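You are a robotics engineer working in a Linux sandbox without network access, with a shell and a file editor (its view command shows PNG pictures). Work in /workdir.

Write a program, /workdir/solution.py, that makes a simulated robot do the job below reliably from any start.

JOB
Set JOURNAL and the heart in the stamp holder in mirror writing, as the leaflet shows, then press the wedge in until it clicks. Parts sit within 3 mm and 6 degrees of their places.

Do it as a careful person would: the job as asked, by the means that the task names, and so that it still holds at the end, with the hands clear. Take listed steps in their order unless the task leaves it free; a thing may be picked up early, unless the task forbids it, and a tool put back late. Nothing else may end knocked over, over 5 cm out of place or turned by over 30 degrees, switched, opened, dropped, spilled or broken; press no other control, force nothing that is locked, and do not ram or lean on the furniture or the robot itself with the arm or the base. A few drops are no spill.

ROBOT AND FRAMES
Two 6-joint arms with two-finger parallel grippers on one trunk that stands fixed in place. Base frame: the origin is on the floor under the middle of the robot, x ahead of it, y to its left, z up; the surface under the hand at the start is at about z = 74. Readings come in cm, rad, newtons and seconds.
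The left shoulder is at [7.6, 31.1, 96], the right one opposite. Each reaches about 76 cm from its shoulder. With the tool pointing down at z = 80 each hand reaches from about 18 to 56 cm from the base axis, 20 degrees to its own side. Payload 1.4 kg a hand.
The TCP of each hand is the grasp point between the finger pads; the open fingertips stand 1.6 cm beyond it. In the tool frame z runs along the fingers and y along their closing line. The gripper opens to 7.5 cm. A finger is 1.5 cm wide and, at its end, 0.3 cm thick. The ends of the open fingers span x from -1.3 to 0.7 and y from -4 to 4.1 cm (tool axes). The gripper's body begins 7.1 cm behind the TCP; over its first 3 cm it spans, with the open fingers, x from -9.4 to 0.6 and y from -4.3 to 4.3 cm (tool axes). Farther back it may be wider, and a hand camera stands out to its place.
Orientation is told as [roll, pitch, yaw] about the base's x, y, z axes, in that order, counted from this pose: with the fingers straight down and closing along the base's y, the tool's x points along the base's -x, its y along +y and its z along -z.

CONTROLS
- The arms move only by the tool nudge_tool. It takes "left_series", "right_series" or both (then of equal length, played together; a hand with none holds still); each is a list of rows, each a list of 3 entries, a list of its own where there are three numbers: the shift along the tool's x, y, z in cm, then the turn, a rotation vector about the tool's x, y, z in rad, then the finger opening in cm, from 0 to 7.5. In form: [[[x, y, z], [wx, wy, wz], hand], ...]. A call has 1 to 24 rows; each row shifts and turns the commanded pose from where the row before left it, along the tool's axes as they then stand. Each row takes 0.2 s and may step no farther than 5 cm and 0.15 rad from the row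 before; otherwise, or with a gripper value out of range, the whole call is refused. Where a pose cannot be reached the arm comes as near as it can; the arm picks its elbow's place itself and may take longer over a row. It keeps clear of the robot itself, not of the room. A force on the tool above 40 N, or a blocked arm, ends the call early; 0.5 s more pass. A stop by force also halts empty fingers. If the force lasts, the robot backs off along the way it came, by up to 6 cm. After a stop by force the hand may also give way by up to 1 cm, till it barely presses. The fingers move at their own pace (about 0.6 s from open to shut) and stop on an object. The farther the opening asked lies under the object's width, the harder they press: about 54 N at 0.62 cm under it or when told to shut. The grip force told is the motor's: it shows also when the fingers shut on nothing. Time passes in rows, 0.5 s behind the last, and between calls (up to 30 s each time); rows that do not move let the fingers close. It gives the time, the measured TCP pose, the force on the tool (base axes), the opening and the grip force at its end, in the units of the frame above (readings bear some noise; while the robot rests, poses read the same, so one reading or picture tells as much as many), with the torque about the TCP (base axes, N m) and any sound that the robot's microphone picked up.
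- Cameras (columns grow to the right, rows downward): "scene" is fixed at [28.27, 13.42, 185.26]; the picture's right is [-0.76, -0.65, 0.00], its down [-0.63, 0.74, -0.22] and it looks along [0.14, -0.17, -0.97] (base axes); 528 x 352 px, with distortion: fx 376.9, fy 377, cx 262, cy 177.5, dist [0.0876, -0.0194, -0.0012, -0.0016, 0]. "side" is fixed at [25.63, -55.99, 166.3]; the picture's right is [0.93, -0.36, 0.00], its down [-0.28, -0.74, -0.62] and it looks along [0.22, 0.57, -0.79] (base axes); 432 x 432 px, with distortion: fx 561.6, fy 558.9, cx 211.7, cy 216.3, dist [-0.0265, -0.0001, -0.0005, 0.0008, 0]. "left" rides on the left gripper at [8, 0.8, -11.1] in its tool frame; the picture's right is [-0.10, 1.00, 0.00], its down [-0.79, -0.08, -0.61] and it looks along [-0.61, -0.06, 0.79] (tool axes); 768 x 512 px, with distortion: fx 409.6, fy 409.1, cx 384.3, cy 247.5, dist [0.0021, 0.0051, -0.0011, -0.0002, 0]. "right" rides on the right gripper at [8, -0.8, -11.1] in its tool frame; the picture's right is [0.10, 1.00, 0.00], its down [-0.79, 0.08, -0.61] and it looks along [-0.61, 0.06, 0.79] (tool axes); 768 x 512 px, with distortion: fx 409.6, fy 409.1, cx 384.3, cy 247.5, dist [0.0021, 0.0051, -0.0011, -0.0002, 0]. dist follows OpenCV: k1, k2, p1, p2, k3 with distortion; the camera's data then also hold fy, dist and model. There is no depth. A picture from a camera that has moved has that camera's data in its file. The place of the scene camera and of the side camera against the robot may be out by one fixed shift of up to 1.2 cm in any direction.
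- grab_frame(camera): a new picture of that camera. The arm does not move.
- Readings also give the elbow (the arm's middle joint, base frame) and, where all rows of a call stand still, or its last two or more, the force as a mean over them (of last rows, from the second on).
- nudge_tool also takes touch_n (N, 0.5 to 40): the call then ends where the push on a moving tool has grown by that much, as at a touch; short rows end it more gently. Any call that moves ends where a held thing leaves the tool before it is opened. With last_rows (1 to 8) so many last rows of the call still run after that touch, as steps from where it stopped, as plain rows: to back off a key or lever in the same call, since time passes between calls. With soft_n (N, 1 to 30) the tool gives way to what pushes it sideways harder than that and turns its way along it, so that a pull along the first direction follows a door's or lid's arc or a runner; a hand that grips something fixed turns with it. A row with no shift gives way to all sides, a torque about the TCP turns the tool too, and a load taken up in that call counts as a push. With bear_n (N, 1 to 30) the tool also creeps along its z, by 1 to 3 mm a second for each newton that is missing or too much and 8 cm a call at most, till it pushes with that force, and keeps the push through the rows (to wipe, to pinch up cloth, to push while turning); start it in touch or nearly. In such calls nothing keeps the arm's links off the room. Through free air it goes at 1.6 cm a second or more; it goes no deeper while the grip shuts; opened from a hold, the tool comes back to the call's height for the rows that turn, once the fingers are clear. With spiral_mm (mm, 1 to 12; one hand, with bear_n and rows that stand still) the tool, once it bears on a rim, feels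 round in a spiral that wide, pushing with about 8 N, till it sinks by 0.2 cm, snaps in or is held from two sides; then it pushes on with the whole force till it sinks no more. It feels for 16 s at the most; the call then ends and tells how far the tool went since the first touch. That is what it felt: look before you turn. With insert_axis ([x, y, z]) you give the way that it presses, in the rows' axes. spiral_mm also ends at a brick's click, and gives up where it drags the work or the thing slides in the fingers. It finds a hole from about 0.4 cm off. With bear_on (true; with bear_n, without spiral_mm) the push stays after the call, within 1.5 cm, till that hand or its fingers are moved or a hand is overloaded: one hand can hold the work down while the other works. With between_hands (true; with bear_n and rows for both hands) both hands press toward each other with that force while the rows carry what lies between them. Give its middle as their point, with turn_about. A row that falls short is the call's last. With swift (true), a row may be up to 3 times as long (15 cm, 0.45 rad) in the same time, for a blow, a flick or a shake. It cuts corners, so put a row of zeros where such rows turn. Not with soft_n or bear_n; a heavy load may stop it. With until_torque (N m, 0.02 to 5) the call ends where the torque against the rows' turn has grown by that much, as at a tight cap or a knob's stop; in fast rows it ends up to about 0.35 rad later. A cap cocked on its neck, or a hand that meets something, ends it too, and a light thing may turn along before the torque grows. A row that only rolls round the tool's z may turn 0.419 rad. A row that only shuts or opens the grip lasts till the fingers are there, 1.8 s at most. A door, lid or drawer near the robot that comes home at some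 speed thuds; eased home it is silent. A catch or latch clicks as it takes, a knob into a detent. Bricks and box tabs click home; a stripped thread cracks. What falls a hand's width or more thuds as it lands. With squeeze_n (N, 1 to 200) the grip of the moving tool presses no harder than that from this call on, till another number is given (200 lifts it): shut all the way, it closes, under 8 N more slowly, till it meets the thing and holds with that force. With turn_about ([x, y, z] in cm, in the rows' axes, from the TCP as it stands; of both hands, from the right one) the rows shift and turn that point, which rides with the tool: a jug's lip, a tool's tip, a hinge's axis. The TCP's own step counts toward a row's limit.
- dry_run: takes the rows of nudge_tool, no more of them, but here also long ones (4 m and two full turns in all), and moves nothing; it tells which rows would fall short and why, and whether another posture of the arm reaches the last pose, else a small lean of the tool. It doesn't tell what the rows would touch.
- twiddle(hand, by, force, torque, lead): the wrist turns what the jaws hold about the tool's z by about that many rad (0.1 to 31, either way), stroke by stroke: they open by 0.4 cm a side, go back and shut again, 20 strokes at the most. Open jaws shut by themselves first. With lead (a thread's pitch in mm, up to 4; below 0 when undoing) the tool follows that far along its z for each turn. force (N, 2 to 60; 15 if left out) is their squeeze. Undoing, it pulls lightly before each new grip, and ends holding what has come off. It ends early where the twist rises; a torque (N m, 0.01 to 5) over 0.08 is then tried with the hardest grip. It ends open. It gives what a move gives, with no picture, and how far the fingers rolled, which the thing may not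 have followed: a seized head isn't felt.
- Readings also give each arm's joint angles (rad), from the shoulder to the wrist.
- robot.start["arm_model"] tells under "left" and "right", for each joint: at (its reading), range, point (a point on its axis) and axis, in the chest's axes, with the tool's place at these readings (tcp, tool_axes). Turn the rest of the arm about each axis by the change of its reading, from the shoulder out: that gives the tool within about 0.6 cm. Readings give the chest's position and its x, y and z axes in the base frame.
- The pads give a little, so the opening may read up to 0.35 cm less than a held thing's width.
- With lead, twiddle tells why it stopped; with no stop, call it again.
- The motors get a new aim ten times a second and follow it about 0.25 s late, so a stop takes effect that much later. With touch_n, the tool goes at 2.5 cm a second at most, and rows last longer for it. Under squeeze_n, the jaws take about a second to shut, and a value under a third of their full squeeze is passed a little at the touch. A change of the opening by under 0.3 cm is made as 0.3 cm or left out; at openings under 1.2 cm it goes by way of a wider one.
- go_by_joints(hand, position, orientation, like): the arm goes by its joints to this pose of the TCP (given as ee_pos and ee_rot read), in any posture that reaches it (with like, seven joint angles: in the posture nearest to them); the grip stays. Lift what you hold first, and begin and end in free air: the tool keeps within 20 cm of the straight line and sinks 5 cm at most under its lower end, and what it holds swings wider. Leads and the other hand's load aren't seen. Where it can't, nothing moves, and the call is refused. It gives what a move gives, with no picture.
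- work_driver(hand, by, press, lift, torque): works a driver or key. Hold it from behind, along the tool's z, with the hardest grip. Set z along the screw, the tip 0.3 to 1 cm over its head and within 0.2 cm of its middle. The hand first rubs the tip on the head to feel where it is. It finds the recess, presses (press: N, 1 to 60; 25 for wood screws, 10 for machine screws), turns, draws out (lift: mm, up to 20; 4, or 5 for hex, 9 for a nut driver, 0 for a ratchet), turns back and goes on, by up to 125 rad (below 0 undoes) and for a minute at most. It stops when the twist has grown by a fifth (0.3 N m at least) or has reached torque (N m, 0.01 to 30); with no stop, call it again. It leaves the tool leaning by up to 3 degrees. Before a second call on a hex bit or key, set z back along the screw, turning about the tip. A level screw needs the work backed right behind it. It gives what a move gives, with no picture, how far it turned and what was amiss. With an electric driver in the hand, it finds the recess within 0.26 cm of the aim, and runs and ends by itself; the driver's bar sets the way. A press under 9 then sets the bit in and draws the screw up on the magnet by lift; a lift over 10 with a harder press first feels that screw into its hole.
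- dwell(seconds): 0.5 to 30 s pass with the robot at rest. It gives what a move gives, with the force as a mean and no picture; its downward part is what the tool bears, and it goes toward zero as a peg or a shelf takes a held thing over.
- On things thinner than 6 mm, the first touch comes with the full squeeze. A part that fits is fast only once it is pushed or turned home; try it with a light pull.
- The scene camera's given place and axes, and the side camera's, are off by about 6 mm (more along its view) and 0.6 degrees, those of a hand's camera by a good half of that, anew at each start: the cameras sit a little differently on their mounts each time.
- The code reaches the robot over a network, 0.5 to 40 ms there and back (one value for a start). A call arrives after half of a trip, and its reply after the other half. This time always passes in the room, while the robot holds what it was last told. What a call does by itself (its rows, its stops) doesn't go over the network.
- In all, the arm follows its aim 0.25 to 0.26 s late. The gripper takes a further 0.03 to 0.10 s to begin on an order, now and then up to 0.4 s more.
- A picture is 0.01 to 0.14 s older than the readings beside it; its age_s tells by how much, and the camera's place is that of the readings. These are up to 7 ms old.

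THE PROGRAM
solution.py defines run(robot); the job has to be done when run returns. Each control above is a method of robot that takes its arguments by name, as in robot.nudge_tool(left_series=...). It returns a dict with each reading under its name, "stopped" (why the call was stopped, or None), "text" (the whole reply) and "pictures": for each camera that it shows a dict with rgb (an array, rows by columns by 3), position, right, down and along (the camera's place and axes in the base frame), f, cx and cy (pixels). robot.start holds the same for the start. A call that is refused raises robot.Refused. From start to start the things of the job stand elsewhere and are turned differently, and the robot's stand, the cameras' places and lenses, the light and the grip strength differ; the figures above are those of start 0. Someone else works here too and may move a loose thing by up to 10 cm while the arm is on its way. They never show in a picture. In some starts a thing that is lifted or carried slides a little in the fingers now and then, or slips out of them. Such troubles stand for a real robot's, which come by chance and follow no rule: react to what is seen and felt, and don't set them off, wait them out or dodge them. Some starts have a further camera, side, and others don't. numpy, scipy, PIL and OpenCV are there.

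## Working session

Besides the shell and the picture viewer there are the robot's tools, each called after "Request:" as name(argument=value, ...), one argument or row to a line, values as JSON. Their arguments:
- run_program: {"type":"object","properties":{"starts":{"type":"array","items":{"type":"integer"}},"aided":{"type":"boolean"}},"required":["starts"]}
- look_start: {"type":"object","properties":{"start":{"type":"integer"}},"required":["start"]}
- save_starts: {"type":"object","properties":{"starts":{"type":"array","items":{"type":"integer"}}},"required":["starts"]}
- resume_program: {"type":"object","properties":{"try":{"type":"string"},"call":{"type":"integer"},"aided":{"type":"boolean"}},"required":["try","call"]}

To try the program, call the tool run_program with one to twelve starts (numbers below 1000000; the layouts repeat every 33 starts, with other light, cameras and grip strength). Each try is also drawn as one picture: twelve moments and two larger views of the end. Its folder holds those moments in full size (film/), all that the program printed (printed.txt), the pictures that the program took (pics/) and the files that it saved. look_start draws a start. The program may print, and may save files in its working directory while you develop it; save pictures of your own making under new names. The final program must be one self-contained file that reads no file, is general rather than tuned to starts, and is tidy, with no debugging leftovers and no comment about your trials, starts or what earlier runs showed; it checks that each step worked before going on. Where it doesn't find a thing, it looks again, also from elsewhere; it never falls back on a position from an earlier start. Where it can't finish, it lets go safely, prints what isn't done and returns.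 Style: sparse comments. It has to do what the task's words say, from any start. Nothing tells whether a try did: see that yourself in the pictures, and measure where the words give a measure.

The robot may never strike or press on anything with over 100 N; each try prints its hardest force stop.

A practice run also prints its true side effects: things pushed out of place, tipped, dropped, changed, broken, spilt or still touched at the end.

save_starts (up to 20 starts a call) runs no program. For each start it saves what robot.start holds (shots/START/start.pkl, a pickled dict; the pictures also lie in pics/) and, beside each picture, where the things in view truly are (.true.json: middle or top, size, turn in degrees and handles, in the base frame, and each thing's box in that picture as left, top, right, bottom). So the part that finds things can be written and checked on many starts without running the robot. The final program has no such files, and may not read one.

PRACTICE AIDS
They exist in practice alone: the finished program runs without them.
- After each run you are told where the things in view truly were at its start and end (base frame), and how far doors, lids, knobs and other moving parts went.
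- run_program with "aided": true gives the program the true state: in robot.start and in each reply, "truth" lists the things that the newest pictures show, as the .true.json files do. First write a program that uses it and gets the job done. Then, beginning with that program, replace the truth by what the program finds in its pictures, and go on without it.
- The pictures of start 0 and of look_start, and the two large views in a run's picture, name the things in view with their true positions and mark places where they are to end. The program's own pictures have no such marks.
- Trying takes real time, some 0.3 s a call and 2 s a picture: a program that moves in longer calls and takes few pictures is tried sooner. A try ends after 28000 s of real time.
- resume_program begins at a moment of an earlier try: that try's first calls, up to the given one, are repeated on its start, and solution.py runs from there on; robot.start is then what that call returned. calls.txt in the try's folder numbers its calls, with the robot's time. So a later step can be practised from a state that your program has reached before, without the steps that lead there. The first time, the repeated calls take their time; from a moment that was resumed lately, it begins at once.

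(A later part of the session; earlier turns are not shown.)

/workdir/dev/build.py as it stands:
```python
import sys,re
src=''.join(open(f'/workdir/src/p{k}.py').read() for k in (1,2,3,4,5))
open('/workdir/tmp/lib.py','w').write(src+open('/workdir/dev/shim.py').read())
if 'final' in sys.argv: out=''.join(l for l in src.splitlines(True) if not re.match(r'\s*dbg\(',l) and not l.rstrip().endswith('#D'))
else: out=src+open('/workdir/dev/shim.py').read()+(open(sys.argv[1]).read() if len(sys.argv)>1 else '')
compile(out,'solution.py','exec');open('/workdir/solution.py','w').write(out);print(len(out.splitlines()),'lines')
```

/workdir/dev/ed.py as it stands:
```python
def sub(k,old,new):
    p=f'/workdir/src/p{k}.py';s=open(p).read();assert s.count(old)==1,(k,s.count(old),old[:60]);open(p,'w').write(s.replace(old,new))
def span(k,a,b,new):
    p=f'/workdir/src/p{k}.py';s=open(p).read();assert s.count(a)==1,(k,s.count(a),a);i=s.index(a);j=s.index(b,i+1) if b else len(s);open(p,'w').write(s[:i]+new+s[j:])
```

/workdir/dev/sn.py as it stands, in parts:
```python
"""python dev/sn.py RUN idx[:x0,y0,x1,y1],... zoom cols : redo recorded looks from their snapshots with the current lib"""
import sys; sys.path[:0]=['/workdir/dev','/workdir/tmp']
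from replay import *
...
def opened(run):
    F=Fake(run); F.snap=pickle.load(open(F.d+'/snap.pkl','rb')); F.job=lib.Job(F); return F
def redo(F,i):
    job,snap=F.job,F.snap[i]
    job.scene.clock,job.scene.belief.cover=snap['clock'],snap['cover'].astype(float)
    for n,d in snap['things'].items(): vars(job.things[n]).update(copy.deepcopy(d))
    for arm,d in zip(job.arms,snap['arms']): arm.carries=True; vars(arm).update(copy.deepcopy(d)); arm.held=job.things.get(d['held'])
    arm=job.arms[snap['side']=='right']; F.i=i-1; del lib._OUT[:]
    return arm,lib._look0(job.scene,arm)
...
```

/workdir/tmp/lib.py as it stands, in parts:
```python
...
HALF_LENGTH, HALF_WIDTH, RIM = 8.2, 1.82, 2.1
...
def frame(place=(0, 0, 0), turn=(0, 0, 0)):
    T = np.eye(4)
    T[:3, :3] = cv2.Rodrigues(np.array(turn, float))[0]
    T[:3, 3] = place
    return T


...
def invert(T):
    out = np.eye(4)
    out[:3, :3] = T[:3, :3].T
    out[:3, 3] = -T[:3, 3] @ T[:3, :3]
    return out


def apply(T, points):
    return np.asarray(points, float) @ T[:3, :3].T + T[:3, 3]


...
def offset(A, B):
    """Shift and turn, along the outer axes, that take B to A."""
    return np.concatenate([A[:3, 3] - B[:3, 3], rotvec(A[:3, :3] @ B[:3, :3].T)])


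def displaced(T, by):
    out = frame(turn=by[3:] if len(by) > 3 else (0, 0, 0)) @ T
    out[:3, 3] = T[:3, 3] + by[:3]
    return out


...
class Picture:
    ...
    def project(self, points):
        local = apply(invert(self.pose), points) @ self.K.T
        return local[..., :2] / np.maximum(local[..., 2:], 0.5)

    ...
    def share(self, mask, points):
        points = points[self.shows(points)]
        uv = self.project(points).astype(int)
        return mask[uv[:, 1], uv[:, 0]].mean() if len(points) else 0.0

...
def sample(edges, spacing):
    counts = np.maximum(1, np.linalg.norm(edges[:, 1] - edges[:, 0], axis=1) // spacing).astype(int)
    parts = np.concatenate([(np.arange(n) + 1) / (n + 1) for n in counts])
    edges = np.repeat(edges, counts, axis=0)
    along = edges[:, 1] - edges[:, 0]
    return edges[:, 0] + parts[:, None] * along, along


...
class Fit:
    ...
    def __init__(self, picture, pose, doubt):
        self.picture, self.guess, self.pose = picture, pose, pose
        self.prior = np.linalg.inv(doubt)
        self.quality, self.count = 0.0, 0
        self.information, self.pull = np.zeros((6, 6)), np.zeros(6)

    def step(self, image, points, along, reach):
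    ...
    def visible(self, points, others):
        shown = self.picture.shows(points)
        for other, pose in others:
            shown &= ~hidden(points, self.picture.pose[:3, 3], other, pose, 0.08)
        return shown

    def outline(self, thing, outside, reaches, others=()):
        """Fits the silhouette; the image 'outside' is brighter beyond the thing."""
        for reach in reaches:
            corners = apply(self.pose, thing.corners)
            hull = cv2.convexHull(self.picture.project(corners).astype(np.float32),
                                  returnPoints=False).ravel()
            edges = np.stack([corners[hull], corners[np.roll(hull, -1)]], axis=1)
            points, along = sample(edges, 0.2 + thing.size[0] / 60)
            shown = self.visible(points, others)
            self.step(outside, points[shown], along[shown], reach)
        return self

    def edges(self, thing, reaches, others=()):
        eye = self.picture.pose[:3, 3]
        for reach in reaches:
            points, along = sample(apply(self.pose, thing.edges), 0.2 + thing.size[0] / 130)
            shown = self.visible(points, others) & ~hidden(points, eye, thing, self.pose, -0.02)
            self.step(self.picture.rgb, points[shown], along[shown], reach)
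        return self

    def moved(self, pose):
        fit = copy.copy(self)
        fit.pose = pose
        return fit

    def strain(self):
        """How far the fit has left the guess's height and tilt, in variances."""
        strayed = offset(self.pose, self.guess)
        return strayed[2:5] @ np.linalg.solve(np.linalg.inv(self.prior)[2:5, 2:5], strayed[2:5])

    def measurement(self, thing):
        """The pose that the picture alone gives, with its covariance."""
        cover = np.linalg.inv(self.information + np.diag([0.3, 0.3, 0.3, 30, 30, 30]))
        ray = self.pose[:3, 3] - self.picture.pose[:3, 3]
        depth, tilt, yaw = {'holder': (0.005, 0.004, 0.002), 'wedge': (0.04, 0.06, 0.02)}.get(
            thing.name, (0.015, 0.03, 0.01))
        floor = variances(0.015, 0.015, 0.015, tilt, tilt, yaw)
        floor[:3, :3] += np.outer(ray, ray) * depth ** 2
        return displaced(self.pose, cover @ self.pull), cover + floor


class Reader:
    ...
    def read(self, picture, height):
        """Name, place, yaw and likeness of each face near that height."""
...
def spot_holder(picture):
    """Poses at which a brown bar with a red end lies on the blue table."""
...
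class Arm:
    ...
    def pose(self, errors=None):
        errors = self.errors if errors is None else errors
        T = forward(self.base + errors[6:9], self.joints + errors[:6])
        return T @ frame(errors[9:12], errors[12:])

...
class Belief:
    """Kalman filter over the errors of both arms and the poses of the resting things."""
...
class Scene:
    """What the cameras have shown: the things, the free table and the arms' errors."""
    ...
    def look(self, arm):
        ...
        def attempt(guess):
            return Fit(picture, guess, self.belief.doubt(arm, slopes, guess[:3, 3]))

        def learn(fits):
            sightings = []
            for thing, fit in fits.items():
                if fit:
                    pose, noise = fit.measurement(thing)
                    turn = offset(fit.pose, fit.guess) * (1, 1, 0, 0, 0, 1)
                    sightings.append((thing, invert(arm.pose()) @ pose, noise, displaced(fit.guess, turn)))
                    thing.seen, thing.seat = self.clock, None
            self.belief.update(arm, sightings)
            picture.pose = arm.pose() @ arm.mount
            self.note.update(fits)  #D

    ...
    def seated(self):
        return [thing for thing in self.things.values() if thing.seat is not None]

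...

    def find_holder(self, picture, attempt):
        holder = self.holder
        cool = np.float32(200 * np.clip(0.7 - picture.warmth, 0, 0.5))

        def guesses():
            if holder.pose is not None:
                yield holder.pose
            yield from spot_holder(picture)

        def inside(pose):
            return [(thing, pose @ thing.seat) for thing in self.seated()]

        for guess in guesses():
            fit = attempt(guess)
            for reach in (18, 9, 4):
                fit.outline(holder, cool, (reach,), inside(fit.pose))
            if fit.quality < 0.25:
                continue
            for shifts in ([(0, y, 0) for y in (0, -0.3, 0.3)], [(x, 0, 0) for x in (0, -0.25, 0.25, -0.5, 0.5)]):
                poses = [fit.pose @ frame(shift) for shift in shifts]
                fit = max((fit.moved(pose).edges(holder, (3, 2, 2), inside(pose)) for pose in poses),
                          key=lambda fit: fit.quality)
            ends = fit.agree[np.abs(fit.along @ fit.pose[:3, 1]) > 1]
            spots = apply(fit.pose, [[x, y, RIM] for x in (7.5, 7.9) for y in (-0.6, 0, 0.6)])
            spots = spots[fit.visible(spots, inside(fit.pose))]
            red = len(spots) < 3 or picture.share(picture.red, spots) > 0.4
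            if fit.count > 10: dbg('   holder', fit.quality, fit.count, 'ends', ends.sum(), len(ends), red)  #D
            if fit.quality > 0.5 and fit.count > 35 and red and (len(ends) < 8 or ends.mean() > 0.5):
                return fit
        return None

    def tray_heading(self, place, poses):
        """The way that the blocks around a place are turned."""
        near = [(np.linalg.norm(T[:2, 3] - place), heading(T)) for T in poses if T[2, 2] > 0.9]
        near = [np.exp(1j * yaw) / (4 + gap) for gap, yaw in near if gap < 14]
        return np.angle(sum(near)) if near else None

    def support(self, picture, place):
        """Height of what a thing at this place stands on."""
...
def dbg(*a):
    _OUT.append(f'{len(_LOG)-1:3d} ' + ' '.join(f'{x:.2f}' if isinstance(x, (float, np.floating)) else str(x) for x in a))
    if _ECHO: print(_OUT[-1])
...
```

```bash
cd /workdir && cp tmp/lib.py tmp/lib_old.py && cat > tmp/e4.py <<'EOF'
import sys; sys.path[:0]=['/workdir/dev']
from ed import *
span(2,"    def outline(self, thing, outside, reaches, others=()):","    def edges(self",'''    def silhouette(self, thing):
        corners = apply(self.pose, thing.corners)
        hull = cv2.convexHull(self.picture.project(corners).astype(np.float32),
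                              returnPoints=False).ravel()
        edges = np.stack([corners[hull], corners[np.roll(hull, -1)]], axis=1)
        return sample(edges, 0.2 + thing.size[0] / 60)

    def contrast(self, thing, outside, shifts):
        """How much brighter the image is beyond the silhouette than within, for each shift."""
        picture = self.picture
        points, along = self.silhouette(thing)
        out = np.cross(along, points - picture.pose[:3, 3])
        out *= 0.22 / np.linalg.norm(out, axis=1, keepdims=True)
        places = points + np.array(shifts)[:, None]
        beyond, within = (cv2.remap(np.where(picture.covered, np.nan, outside),
                                    np.float32(picture.project(places + side * out)), None,
                                    cv2.INTER_NEAREST, borderValue=np.nan) for side in (1, -1))
        return np.nansum(beyond - within, axis=1) / (np.isfinite(beyond - within).sum(1) + 20)

    def outline(self, thing, outside, reaches, others=()):
        """Fits the silhouette; the image 'outside' is brighter beyond the thing."""
        for reach in reaches:
            points, along = self.silhouette(thing)
            shown = self.visible(points, others)
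            self.step(outside, points[shown], along[shown], reach)
        return self

''')
span(4,"    def find_holder(self, picture, attempt):","    def tray_heading(",'''    def find_holder(self, picture, attempt):
        holder = self.holder
        cool = np.float32(200 * np.clip(0.7 - picture.warmth, 0, 0.5))
        around = np.array([[x, y, 0] for x in np.arange(-15, 16) / 5 for y in np.arange(-15, 16) / 5])

        def guesses():
            if holder.pose is not None:
                yield holder.pose
            yield from spot_holder(picture)

        def inside(pose):
            return [(thing, pose @ thing.seat) for thing in self.seated()]

        def best(fit, poses):
            fits = [fit.moved(pose).edges(holder, (3, 2, 2), inside(pose)) for pose in poses]
            return max(fits, key=lambda fit: fit.agree.sum() / (fit.count + 10)
                       + fit.contrast(holder, cool, [(0, 0, 0)])[0] / 100)

        for guess in guesses():
            fit = attempt(guess)
            contrast = fit.contrast(holder, cool, around) - 2 * np.linalg.norm(around, axis=1)
            if contrast.max() < 15:
                continue
            near = displaced(guess, around[contrast.argmax()])
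            rough = fit.moved(near).outline(holder, cool, (9, 4), inside(near)).pose
            fit = best(fit, [guess] + [pose @ frame((0, y, 0)) for pose in (near, rough) for y in (0, -0.3, 0.3)])
            fit = best(fit, [fit.pose @ frame((x, 0, 0)) for x in (0, -0.25, 0.25, -0.5, 0.5)])
            ends = fit.agree[np.abs(fit.along @ fit.pose[:3, 1]) > 1]
            spots = apply(fit.pose, [[x, y, RIM] for x in (7.5, 7.9) for y in (-0.6, 0, 0.6)])
            spots = spots[fit.visible(spots, inside(fit.pose))]
            red = len(spots) < 3 or picture.share(picture.red, spots) > 0.4
            fit.shade = fit.contrast(holder, cool, [(0, 0, 0)])[0]  #D
            if fit.count > 10: dbg('   holder', fit.quality, fit.count, 'ends', ends.sum(), len(ends), red, contrast.max(), fit.shade)  #D
            if fit.quality > 0.5 and fit.count > 35 and red and (len(ends) < 8 or ends.mean() > 0.5):
                return fit
        return None

''')
EOF
python tmp/e4.py && python dev/build.py && python - <<'EOF'
s=open('/workdir/tmp/lib_old.py').read(); i=s.index('    def find_holder'); j=s.index('    def tray_heading')
import textwrap
open('/workdir/tmp/oldfh.txt','w').write(textwrap.dedent(s[i:j]).replace('def find_holder','def oldfh'))
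EOF
cat > tmp/h.py <<'EOF'
import sys,time; sys.path[:0]=['/workdir/dev']
from sn import *
from lib import *
exec(open('tmp/oldfh.txt').read())
new=lib.Scene.find_holder
class Done(Exception): pass
def fh(s,picture,attempt):
    holder=s.holder
    a=oldfh(s,picture,attempt); t=time.time(); b=new(s,picture,attempt); N[1]+=time.time()-t
    rng=np.linalg.norm((a or b).pose[:3,3]-picture.pose[:3,3]) if a or b else 0
    d=(invert(a.pose)@b.pose)[:3,3] if a and b else np.zeros(3)
    if b: S.append(b.shade)
    if bool(a)!=bool(b) or np.abs(d).max()>0.15: print(cur,'a',a and f'{a.quality:.2f} {a.count}','b',b and f'{b.quality:.2f} {b.count} {b.shade:.0f}',d,'range',round(rng),flush=True)
    N[0]+=1
    raise Done
lib.Scene.find_holder=fh; N=[0,0]; S=[]
for d in sorted(glob.glob('runs/017*'))[int(sys.argv[1])::2]:
    F=opened(d)
    for i in sorted(F.snap):
        if any(a['held']=='holder' for a in F.snap[i]['arms']): continue
        for a in F.snap[i]['arms']: a['swing']=a['joints'][0]
        cur=f'{d[5:]}:{i}'
        try: redo(F,i)
        except Done: pass
print(N,np.percentile(S,[0,1,5,25,50,75]))
EOF
(OMP_NUM_THREADS=1 python tmp/h.py 0 > tmp/h0.txt 2>&1 & OMP_NUM_THREADS=1 python tmp/h.py 1 > tmp/h1.txt 2>&1; wait); cat tmp/h0.txt tmp/h1.txt | cut -c1-120 | head -90
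```

```text
1633 lines
017_start10:68 a 0.74 175 b None [0. 0. 0.] range 22
017_start10:128 a None b 0.65 171 37 [0. 0. 0.] range 39
017_start10:134 a None b 0.73 215 54 [0. 0. 0.] range 22
017_start10:137 a None b 0.78 285 70 [0. 0. 0.] range 24
017_start10:143 a None b 0.85 200 43 [0. 0. 0.] range 27
017_start10:150 a None b 0.84 205 42 [0. 0. 0.] range 27
017_start10:157 a None b 0.84 206 43 [0. 0. 0.] range 28
017_start10:164 a None b 0.85 205 42 [0. 0. 0.] range 28
017_start12:286 a 0.98 48 b 0.96 54 55 [-0.19  0.    0.01] range 17
017_start12:312 a 0.87 53 b 0.85 61 55 [-0.29 -0.    0.  ] range 17
017_start14:21 a None b 0.68 326 62 [0. 0. 0.] range 24
017_start14:284 a 0.51 150 b None [0. 0. 0.] range 23
017_start14:349 a 0.74 61 b 0.71 77 56 [-0.19  0.01  0.01] range 17
017_start2:42 a 0.80 199 b 0.70 196 65 [ 0.36 -0.03 -0.16] range 21
017_start2:62 a 0.68 187 b None [0. 0. 0.] range 21
017_start2:182 a 0.76 148 b 0.74 150 67 [ 0.87  0.   -0.  ] range 25
017_start2:308 a 0.67 228 b 0.78 235 66 [ 0.07 -0.06  0.18] range 21
017_start3:203 a 0.82 121 b None [0. 0. 0.] range 18
017_start3:213 a None b 0.78 187 75 [0. 0. 0.] range 23
017_start3:216 a None b 0.80 277 65 [0. 0. 0.] range 24
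017_start3:308 a 0.86 57 b 0.84 51 53 [-0.44  0.01 -0.01] range 16
017_start5:5 a None b 0.74 286 70 [0. 0. 0.] range 37
017_start5:55 a 0.75 241 b 0.75 243 66 [ 1.18 -0.1  -0.1 ] range 25
017_start5:71 a 0.77 145 b 0.77 146 54 [-0.71 -0.02 -0.01] range 21
017_start5:94 a None b 0.72 319 63 [0. 0. 0.] range 24
[405, 42.05129027366638] [11.05 17.24 36.35 53.63 59.46 67.56]
017_start11:122 a None b 0.89 37 27 [0. 0. 0.] range 17
017_start11:251 a 0.75 152 b None [0. 0. 0.] range 22
017_start11:365 a None b 0.70 220 65 [0. 0. 0.] range 21
017_start11:381 a None b 0.83 223 64 [0. 0. 0.] range 22
017_start13:22 a 0.52 320 b None [0. 0. 0.] range 24
017_start13:57 a None b 0.78 152 42 [0. 0. 0.] range 31
017_start13:61 a None b 0.77 116 37 [0. 0. 0.] range 27
017_start13:63 a None b 0.82 177 64 [0. 0. 0.] range 23
017_start13:187 a 0.53 121 b 0.52 116 29 [1.01 0.03 0.03] range 45
017_start13:270 a 0.71 233 b None [0. 0. 0.] range 25
017_start13:339 a None b 0.77 202 61 [0. 0. 0.] range 21
017_start13:345 a 0.56 188 b 0.70 188 63 [ 0.34 -0.02 -0.32] range 25
017_start19:58 a 0.85 196 b 0.72 195 64 [-0.17 -0.01 -0.06] range 21
017_start19:120 a None b 0.80 59 22 [0. 0. 0.] range 26
017_start19:122 a 0.69 153 b 0.82 144 48 [0.42 0.02 0.17] range 22
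017_start19:182 a 0.71 159 b None [0. 0. 0.] range 22
017_start19:205 a 0.56 50 b None [0. 0. 0.] range 40
017_start24:58 a None b 0.78 236 53 [0. 0. 0.] range 24
017_start24:104 a 0.53 53 b 0.68 57 15 [ 0.22 -1.04 -0.32] range 31
017_start24:106 a 0.84 190 b None [0. 0. 0.] range 21
017_start24:207 a 0.82 161 b None [0. 0. 0.] range 21
017_start24:217 a 0.70 164 b None [0. 0. 0.] range 21
017_start4:18 a None b 0.66 254 76 [0. 0. 0.] range 20
017_start4:127 a 0.79 147 b 0.70 149 61 [-0.15 -0.   -0.07] range 22
017_start4:208 a None b 0.60 173 46 [0. 0. 0.] range 30
017_start4:241 a None b 0.62 203 51 [0. 0. 0.] range 28
017_start4:249 a 0.92 63 b 0.86 64 55 [ 0.31  0.01 -0.01] range 17
017_start4:251 a 0.62 142 b 0.62 143 60 [-0.2   0.01  0.05] range 22
017_start4:271 a 0.69 144 b 0.68 138 62 [-0.43 -0.04 -0.2 ] range 22
017_start4:298 a 0.72 58 b 0.69 80 51 [-0.79 -0.    0.  ] range 16
017_start9:48 a 0.81 200 b 0.70 192 67 [ 0.4  -0.03 -0.18] range 22
017_start9:133 a 0.87 156 b None [0. 0. 0.] range 22
017_start9:195 a 0.75 248 b None [0. 0. 0.] range 25
017_start9:232 a 0.58 103 b 0.58 95 56 [-0.85 -0.   -0.01] range 17
017_start9:285 a None b 0.84 224 64 [0. 0. 0.] range 22
[432, 47.4789764881134] [ 4.05 22.26 32.03 52.61 58.58 63.83]
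```

```bash
cd /workdir && sed -i "s/    for arm,d in zip(job.arms,snap\['arms'\]): arm.carries=True;/    for arm,d in zip(job.arms,snap['arms']): arm.swing=d['joints'][0]; arm.carries=True;/" dev/sn.py && python dev/sn.py 1 4 017_start10:68:200,0,590,400 017_start2:62 017_start3:203 017_start13:270 017_start2:42 017_start9:48 017_start4:298 017_start9:232 | grep -e holder | cut -c1-150
```

```text
68    holder 0.59 175 ends 12 30 True 64.81 65.89
62    holder 0.57 183 ends 13 30 True 70.44 68.44
203    holder 0.80 120 ends 2 8 True 60.12 60.06
270    holder 0.65 217 ends 14 32 True 65.25 75.86
42    holder 0.70 196 ends 29 48 True 68.73 65.26
48    holder 0.70 192 ends 25 45 True 66.82 66.61
298    holder 0.69 80 ends 3 6 True 51.19 51.35
232    holder 0.58 95 ends 0 0 True 55.05 55.65
```

View /workdir/tmp/a.png

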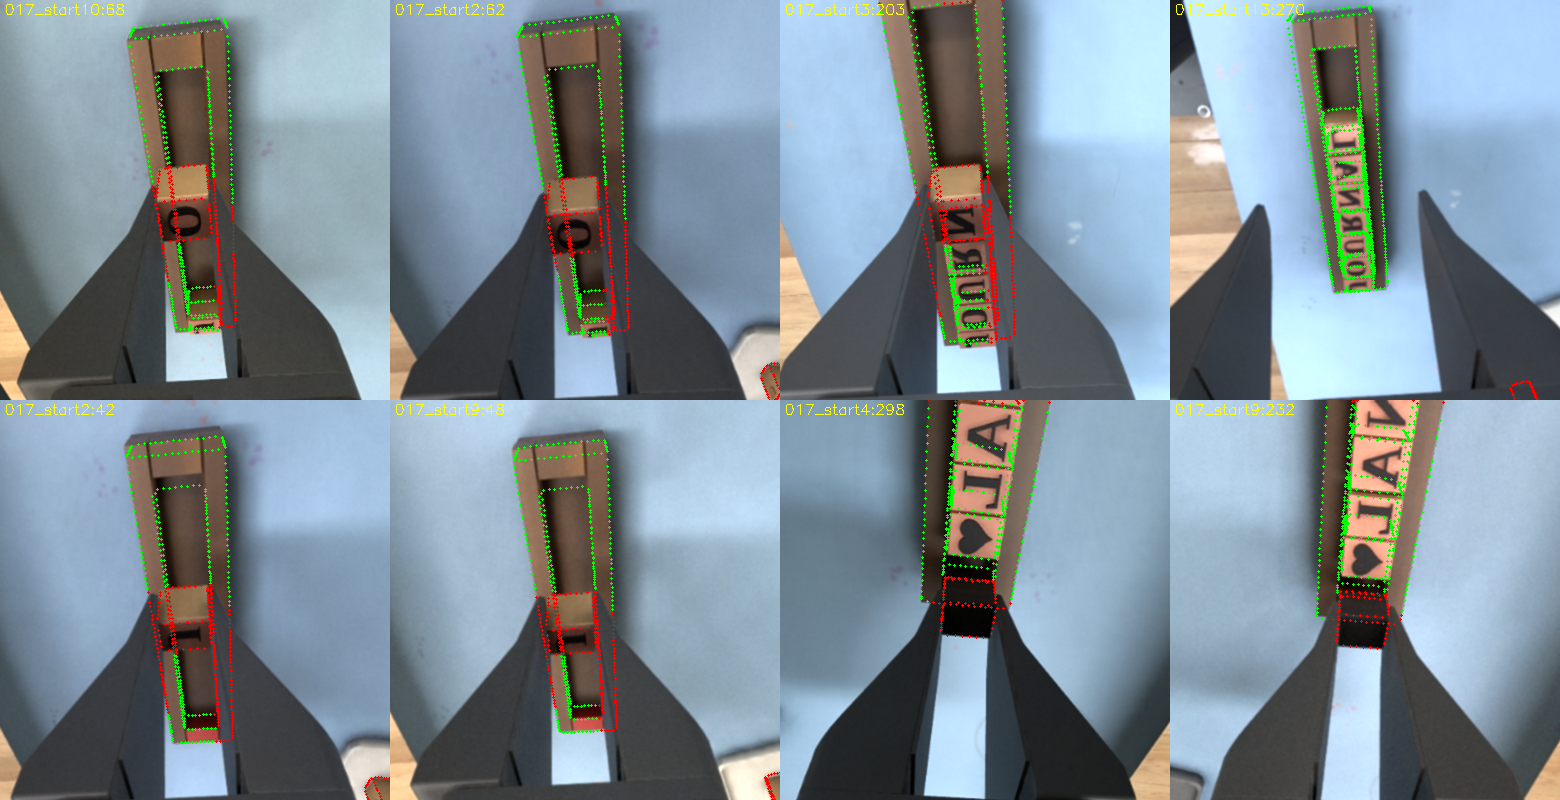

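```bash
cd /workdir && cat > tmp/e5.py <<'EOF'
import sys; sys.path[:0]=['/workdir/dev']
from ed import *
span(4,"        def best(fit, poses):","            spots = apply(fit.pose, [[x, y, RIM]",'''        def best(fit, poses, weight):
            fits = [fit.moved(pose).edges(holder, (3, 2, 2), inside(pose)) for pose in poses]
            return max(fits, key=lambda fit: fit.agree.sum() / (fit.count + 10)
                       + weight * fit.contrast(holder, cool, [(0, 0, 0)])[0])

        for guess in guesses():
            fit = attempt(guess)
            contrast = fit.contrast(holder, cool, around) - 2 * np.linalg.norm(around, axis=1)
            if contrast.max() < 22:
                continue
            near = displaced(guess, around[contrast.argmax()])
            rough = fit.moved(near).outline(holder, cool, (9, 4), inside(near)).pose
            fit = best(fit, [guess] + [pose @ frame((0, y, 0)) for pose in (near, rough)
                                       for y in (0, -0.3, 0.3)], 0.01)
            level = fit.resting()
            fit = best(fit, [fit.pose] + [level @ frame((x / 5, 0, 0)) for x in range(-4, 5)], 0)
            ends = fit.agree[np.abs(fit.along @ fit.pose[:3, 1]) > 1]
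            if len(ends) < 14:
                fit.blind = 3 * fit.pose[:3, 0]
''')
sub(4,"(len(ends) < 8 or ends.mean() > 0.5)","(len(ends) < 14 or ends.mean() > 0.5)")
sub(4,'''                    turn = offset(fit.pose, fit.guess) * (1, 1, 0, 0, 0, 1)
                    sightings.append((thing, invert(arm.pose()) @ pose, noise, displaced(fit.guess, turn)))
''','''                    sightings.append((thing, invert(arm.pose()) @ pose, noise, fit.resting()))
''')
sub(2,"        self.quality, self.count = 0.0, 0\n","        self.quality, self.count, self.blind = 0.0, 0, np.zeros(3)\n")
sub(2,"    def strain(self):",'''    def resting(self):
        """The fitted pose with the guess's height and tilt."""
        return displaced(self.guess, offset(self.pose, self.guess) * (1, 1, 0, 0, 0, 1))

    def strain(self):''')
sub(2,"np.outer(ray, ray) * depth ** 2\n","np.outer(ray, ray) * depth ** 2 + np.outer(self.blind, self.blind)\n")
EOF
python tmp/e5.py && python dev/build.py && sed -i 's/    if b: S.append(b.shade)/    if b and b.blind.any(): d[0]=0\n    if b: S.append(b.shade)/' tmp/h.py
(OMP_NUM_THREADS=1 python tmp/h.py 0 > tmp/h0.txt 2>&1 & OMP_NUM_THREADS=1 python tmp/h.py 1 > tmp/h1.txt 2>&1; wait); cat tmp/h0.txt tmp/h1.txt | grep -v "a None" | cut -c1-120 | head -90; cat tmp/h0.txt tmp/h1.txt | grep -c "a None"
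```

```text
1640 lines
017_start14:161 a 0.81 106 b 0.77 107 60 [0.2  0.01 0.09] range 19
017_start14:284 a 0.51 150 b None [0. 0. 0.] range 23
017_start2:308 a 0.67 228 b 0.78 235 66 [ 0.07 -0.06  0.18] range 21
017_start5:55 a 0.75 241 b 0.68 248 67 [ 1.13 -0.31 -0.3 ] range 25
[405, 54.213207483291626] [10.96 17.23 36.23 53.51 59.05 67.43]
017_start11:175 a 0.62 134 b 0.62 132 64 [0.22 0.02 0.08] range 19
017_start13:22 a 0.52 320 b 0.52 319 79 [-0.31 -0.19 -0.36] range 24
017_start13:345 a 0.56 188 b 0.70 188 63 [ 0.   -0.02 -0.32] range 25
017_start19:16 a 0.53 49 b 0.53 45 23 [ 0.   -0.3  -0.14] range 38
017_start19:122 a 0.69 153 b 0.82 144 48 [0.42 0.02 0.17] range 22
017_start19:160 a 0.72 141 b 0.86 144 49 [0.45 0.03 0.21] range 22
017_start19:205 a 0.56 50 b None [0. 0. 0.] range 40
017_start19:257 a 0.75 117 b 0.88 117 49 [0.4  0.03 0.2 ] range 22
017_start19:269 a 0.72 127 b 0.77 141 50 [0.36 0.03 0.17] range 22
017_start24:104 a 0.53 53 b None [0. 0. 0.] range 31
017_start4:226 a 0.58 218 b None [0. 0. 0.] range 26
[432, 61.466017961502075] [21.81 25.16 32.91 51.08 57.83 63.76]
27
```

```bash
cd /workdir && python dev/sn.py 0.68 3 017_start5:55:0,0,768,400 017_start5:61 017_start13:22 017_start19:122 017_start4:226 017_start14:284 | grep -e holder | cut -c1-150
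```

```text
55    holder 0.68 248 ends 18 21 True 65.40 67.43
61    holder 0.68 238 ends 19 21 True 61.24 66.99
22    holder 0.52 319 ends 28 51 True 73.89 79.16
122    holder 0.82 144 ends 42 43 True 60.22 48.29
226    holder 0.61 209 ends 4 21 True 75.24 65.33
284    holder 0.49 158 ends 6 18 True 53.14 55.43
```

View /workdir/tmp/a.png

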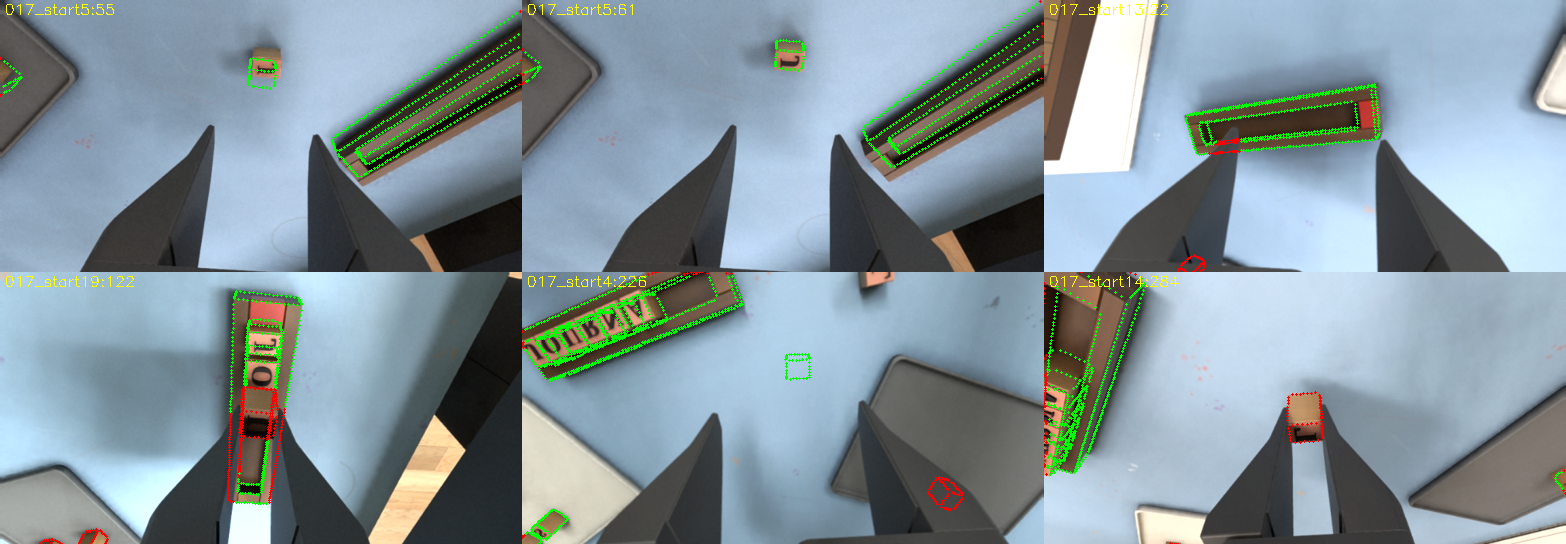

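```bash
cd /workdir && cat > tmp/s5.py <<'EOF'
import sys; sys.path[:0]=['/workdir/dev']
from sn import *
from lib import *
F=opened('017_start5')
up=lib.Belief.update
def update(s,arm,sightings):
    for t,seen,noise,rest in sightings:
        T=arm.pose()@seen; print('   ',t.name,'seen z %.2f'%T[2,3],'tilt',T[2,:2].round(3).tolist(),'xy',(T[:2,3]-t.pose[:2,3]) if t.pose is not None else None,'sig',np.sqrt(np.diag(noise)).round(3).tolist())
    up(s,arm,sightings)
    print('   err',arm.errors[:9].round(3).tolist(),'sd',np.sqrt(np.diag(s.cover)[s.slot[arm]][:9]).round(3).tolist())
lib.Belief.update=update
for i in sorted(F.snap):
    if F.snap[i]['side']=='right' and i<80: print(i,F.snap[i]['arms'][1]['joints']); redo(F,i)
EOF
python tmp/s5.py
```

```text
12 [0.14 0.81 1.08 1.25 0.01 0.02]
    holder seen z 72.39 tilt [0.049, -0.045] xy None sig [0.059, 0.154, 0.139, 0.004, 0.004, 0.002]
   err [-0.0, -0.006, 0.006, 0.064, 0.011, 0.001, 0.007, 0.0, 1.25] sd [0.02, 0.016, 0.021, 0.02, 0.006, 0.04, 0.999, 0.999, 0.667]
    U seen z 74.57 tilt [-0.001, -0.01] xy None sig [0.131, 0.171, 0.432, 0.032, 0.031, 0.021]
    R seen z 74.69 tilt [-0.004, 0.03] xy None sig [0.226, 0.142, 0.448, 0.032, 0.032, 0.018]
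    S seen z 74.56 tilt [-0.008, 0.014] xy None sig [0.185, 0.051, 0.423, 0.031, 0.032, 0.018]
    wedge seen z 75.92 tilt [-0.036, 0.025] xy None sig [0.174, 0.036, 1.147, 0.062, 0.063, 0.024]
   err [-0.0, -0.005, 0.006, 0.063, 0.013, 0.001, 0.007, -0.0, 1.191] sd [0.02, 0.016, 0.021, 0.02, 0.006, 0.04, 0.994, 0.994, 0.663]
14 [0.05 0.86 1.09 1.24 0.16 1.03]
   err [-0.0, -0.005, 0.006, 0.06, 0.013, 0.001, 0.006, -0.0, 1.14] sd [0.02, 0.016, 0.021, 0.02, 0.006, 0.04, 0.995, 0.995, 0.664]
    U seen z 75.66 tilt [0.029, -0.041] xy [-0.2  -0.45] sig [0.053, 0.031, 0.407, 0.03, 0.032, 0.014]
    T seen z 74.74 tilt [-0.001, 0.004] xy None sig [0.074, 0.181, 0.418, 0.031, 0.031, 0.014]
   err [-0.0, -0.002, 0.005, 0.056, 0.014, -0.009, 0.006, -0.0, 1.057] sd [0.02, 0.016, 0.021, 0.02, 0.006, 0.038, 0.993, 0.993, 0.663]
16 [ 0.34  0.79  1.18  1.21 -0.18 -1.01]
   err [-0.0, -0.002, 0.005, 0.056, 0.014, -0.009, 0.006, -0.0, 1.057] sd [0.02, 0.016, 0.021, 0.02, 0.006, 0.038, 0.993, 0.993, 0.663]
    heart seen z 75.03 tilt [-0.005, -0.005] xy None sig [0.034, 0.116, 0.421, 0.031, 0.031, 0.014]
    wedge seen z 76.01 tilt [-0.011, 0.029] xy [-0.07 -0.47] sig [0.142, 0.073, 1.037, 0.06, 0.06, 0.021]
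   err [0.005, 0.006, -0.008, 0.058, 0.012, -0.071, 0.009, 0.003, 1.018] sd [0.02, 0.014, 0.02, 0.019, 0.005, 0.021, 0.992, 0.992, 0.603]
55 [ 0.97  1.14  0.66  1.3  -0.01 -1.32]
    holder seen z 75.44 tilt [0.021, -0.008] xy [ 0.65 -0.87] sig [0.098, 0.03, 0.115, 0.006, 0.005, 0.005]
   err [-0.004, 0.007, -0.012, 0.06, 0.012, -0.063, 0.215, -0.073, 0.984] sd [0.016, 0.014, 0.02, 0.019, 0.005, 0.017, 0.809, 0.799, 0.6]
   err [-0.004, 0.007, -0.012, 0.06, 0.012, -0.063, 0.215, -0.073, 0.984] sd [0.016, 0.014, 0.02, 0.019, 0.005, 0.017, 0.809, 0.799, 0.6]
61 [ 0.98  1.13  0.68  1.28 -0.01 -1.29]
    holder seen z 75.54 tilt [0.021, 0.0] xy [-0.21 -1.02] sig [0.101, 0.031, 0.12, 0.006, 0.006, 0.004]
   err [-0.005, 0.007, -0.012, 0.06, 0.012, -0.062, 0.157, -0.028, 0.973] sd [0.016, 0.014, 0.02, 0.019, 0.005, 0.017, 0.808, 0.799, 0.6]
    J seen z 75.20 tilt [0.018, 0.004] xy [ 0.81 -0.7 ] sig [0.066, 0.054, 0.307, 0.03, 0.03, 0.011]
   err [-0.002, 0.029, -0.029, 0.05, 0.017, -0.045, -0.12, 0.093, 1.328] sd [0.013, 0.013, 0.018, 0.018, 0.005, 0.008, 0.79, 0.715, 0.574]
71 [ 0.94  1.16  0.89  1.04 -0.02 -1.35]
    holder seen z 75.00 tilt [0.014, -0.018] xy [-0.62  1.29] sig [0.101, 3.0, 0.076, 0.008, 0.004, 0.01]
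   err [-0.005, 0.049, -0.038, 0.03, 0.018, -0.043, -0.299, 0.025, 1.554] sd [0.013, 0.012, 0.018, 0.018, 0.004, 0.008, 0.789, 0.714, 0.568]
   err [-0.005, 0.049, -0.038, 0.03, 0.018, -0.043, -0.299, 0.025, 1.554] sd [0.013, 0.012, 0.018, 0.018, 0.004, 0.008, 0.789, 0.714, 0.568]
73 [ 0.94  0.54  1.83  0.73 -0.01 -0.6 ]
    holder seen z 74.50 tilt [-0.001, -0.009] xy [0.94 0.94] sig [0.02, 0.063, 0.092, 0.004, 0.008, 0.002]
   err [-0.003, 0.033, -0.043, 0.05, 0.019, -0.042, -0.257, 0.047, 0.586] sd [0.013, 0.009, 0.018, 0.016, 0.003, 0.008, 0.788, 0.714, 0.432]
   err [-0.003, 0.033, -0.043, 0.05, 0.019, -0.042, -0.257, 0.047, 0.586] sd [0.013, 0.009, 0.018, 0.016, 0.003, 0.008, 0.788, 0.714, 0.432]
76 [ 0.92  0.6   1.83  0.72 -0.05 -0.63]
    holder seen z 74.20 tilt [0.002, -0.007] xy [-0.03 -0.15] sig [0.022, 0.066, 0.091, 0.005, 0.008, 0.002]
   err [-0.004, 0.029, -0.046, 0.057, 0.02, -0.041, -0.246, 0.061, 0.308] sd [0.013, 0.009, 0.018, 0.015, 0.003, 0.008, 0.789, 0.713, 0.377]
   err [-0.004, 0.029, -0.046, 0.057, 0.02, -0.041, -0.246, 0.061, 0.308] sd [0.013, 0.009, 0.018, 0.015, 0.003, 0.008, 0.789, 0.713, 0.377]
```

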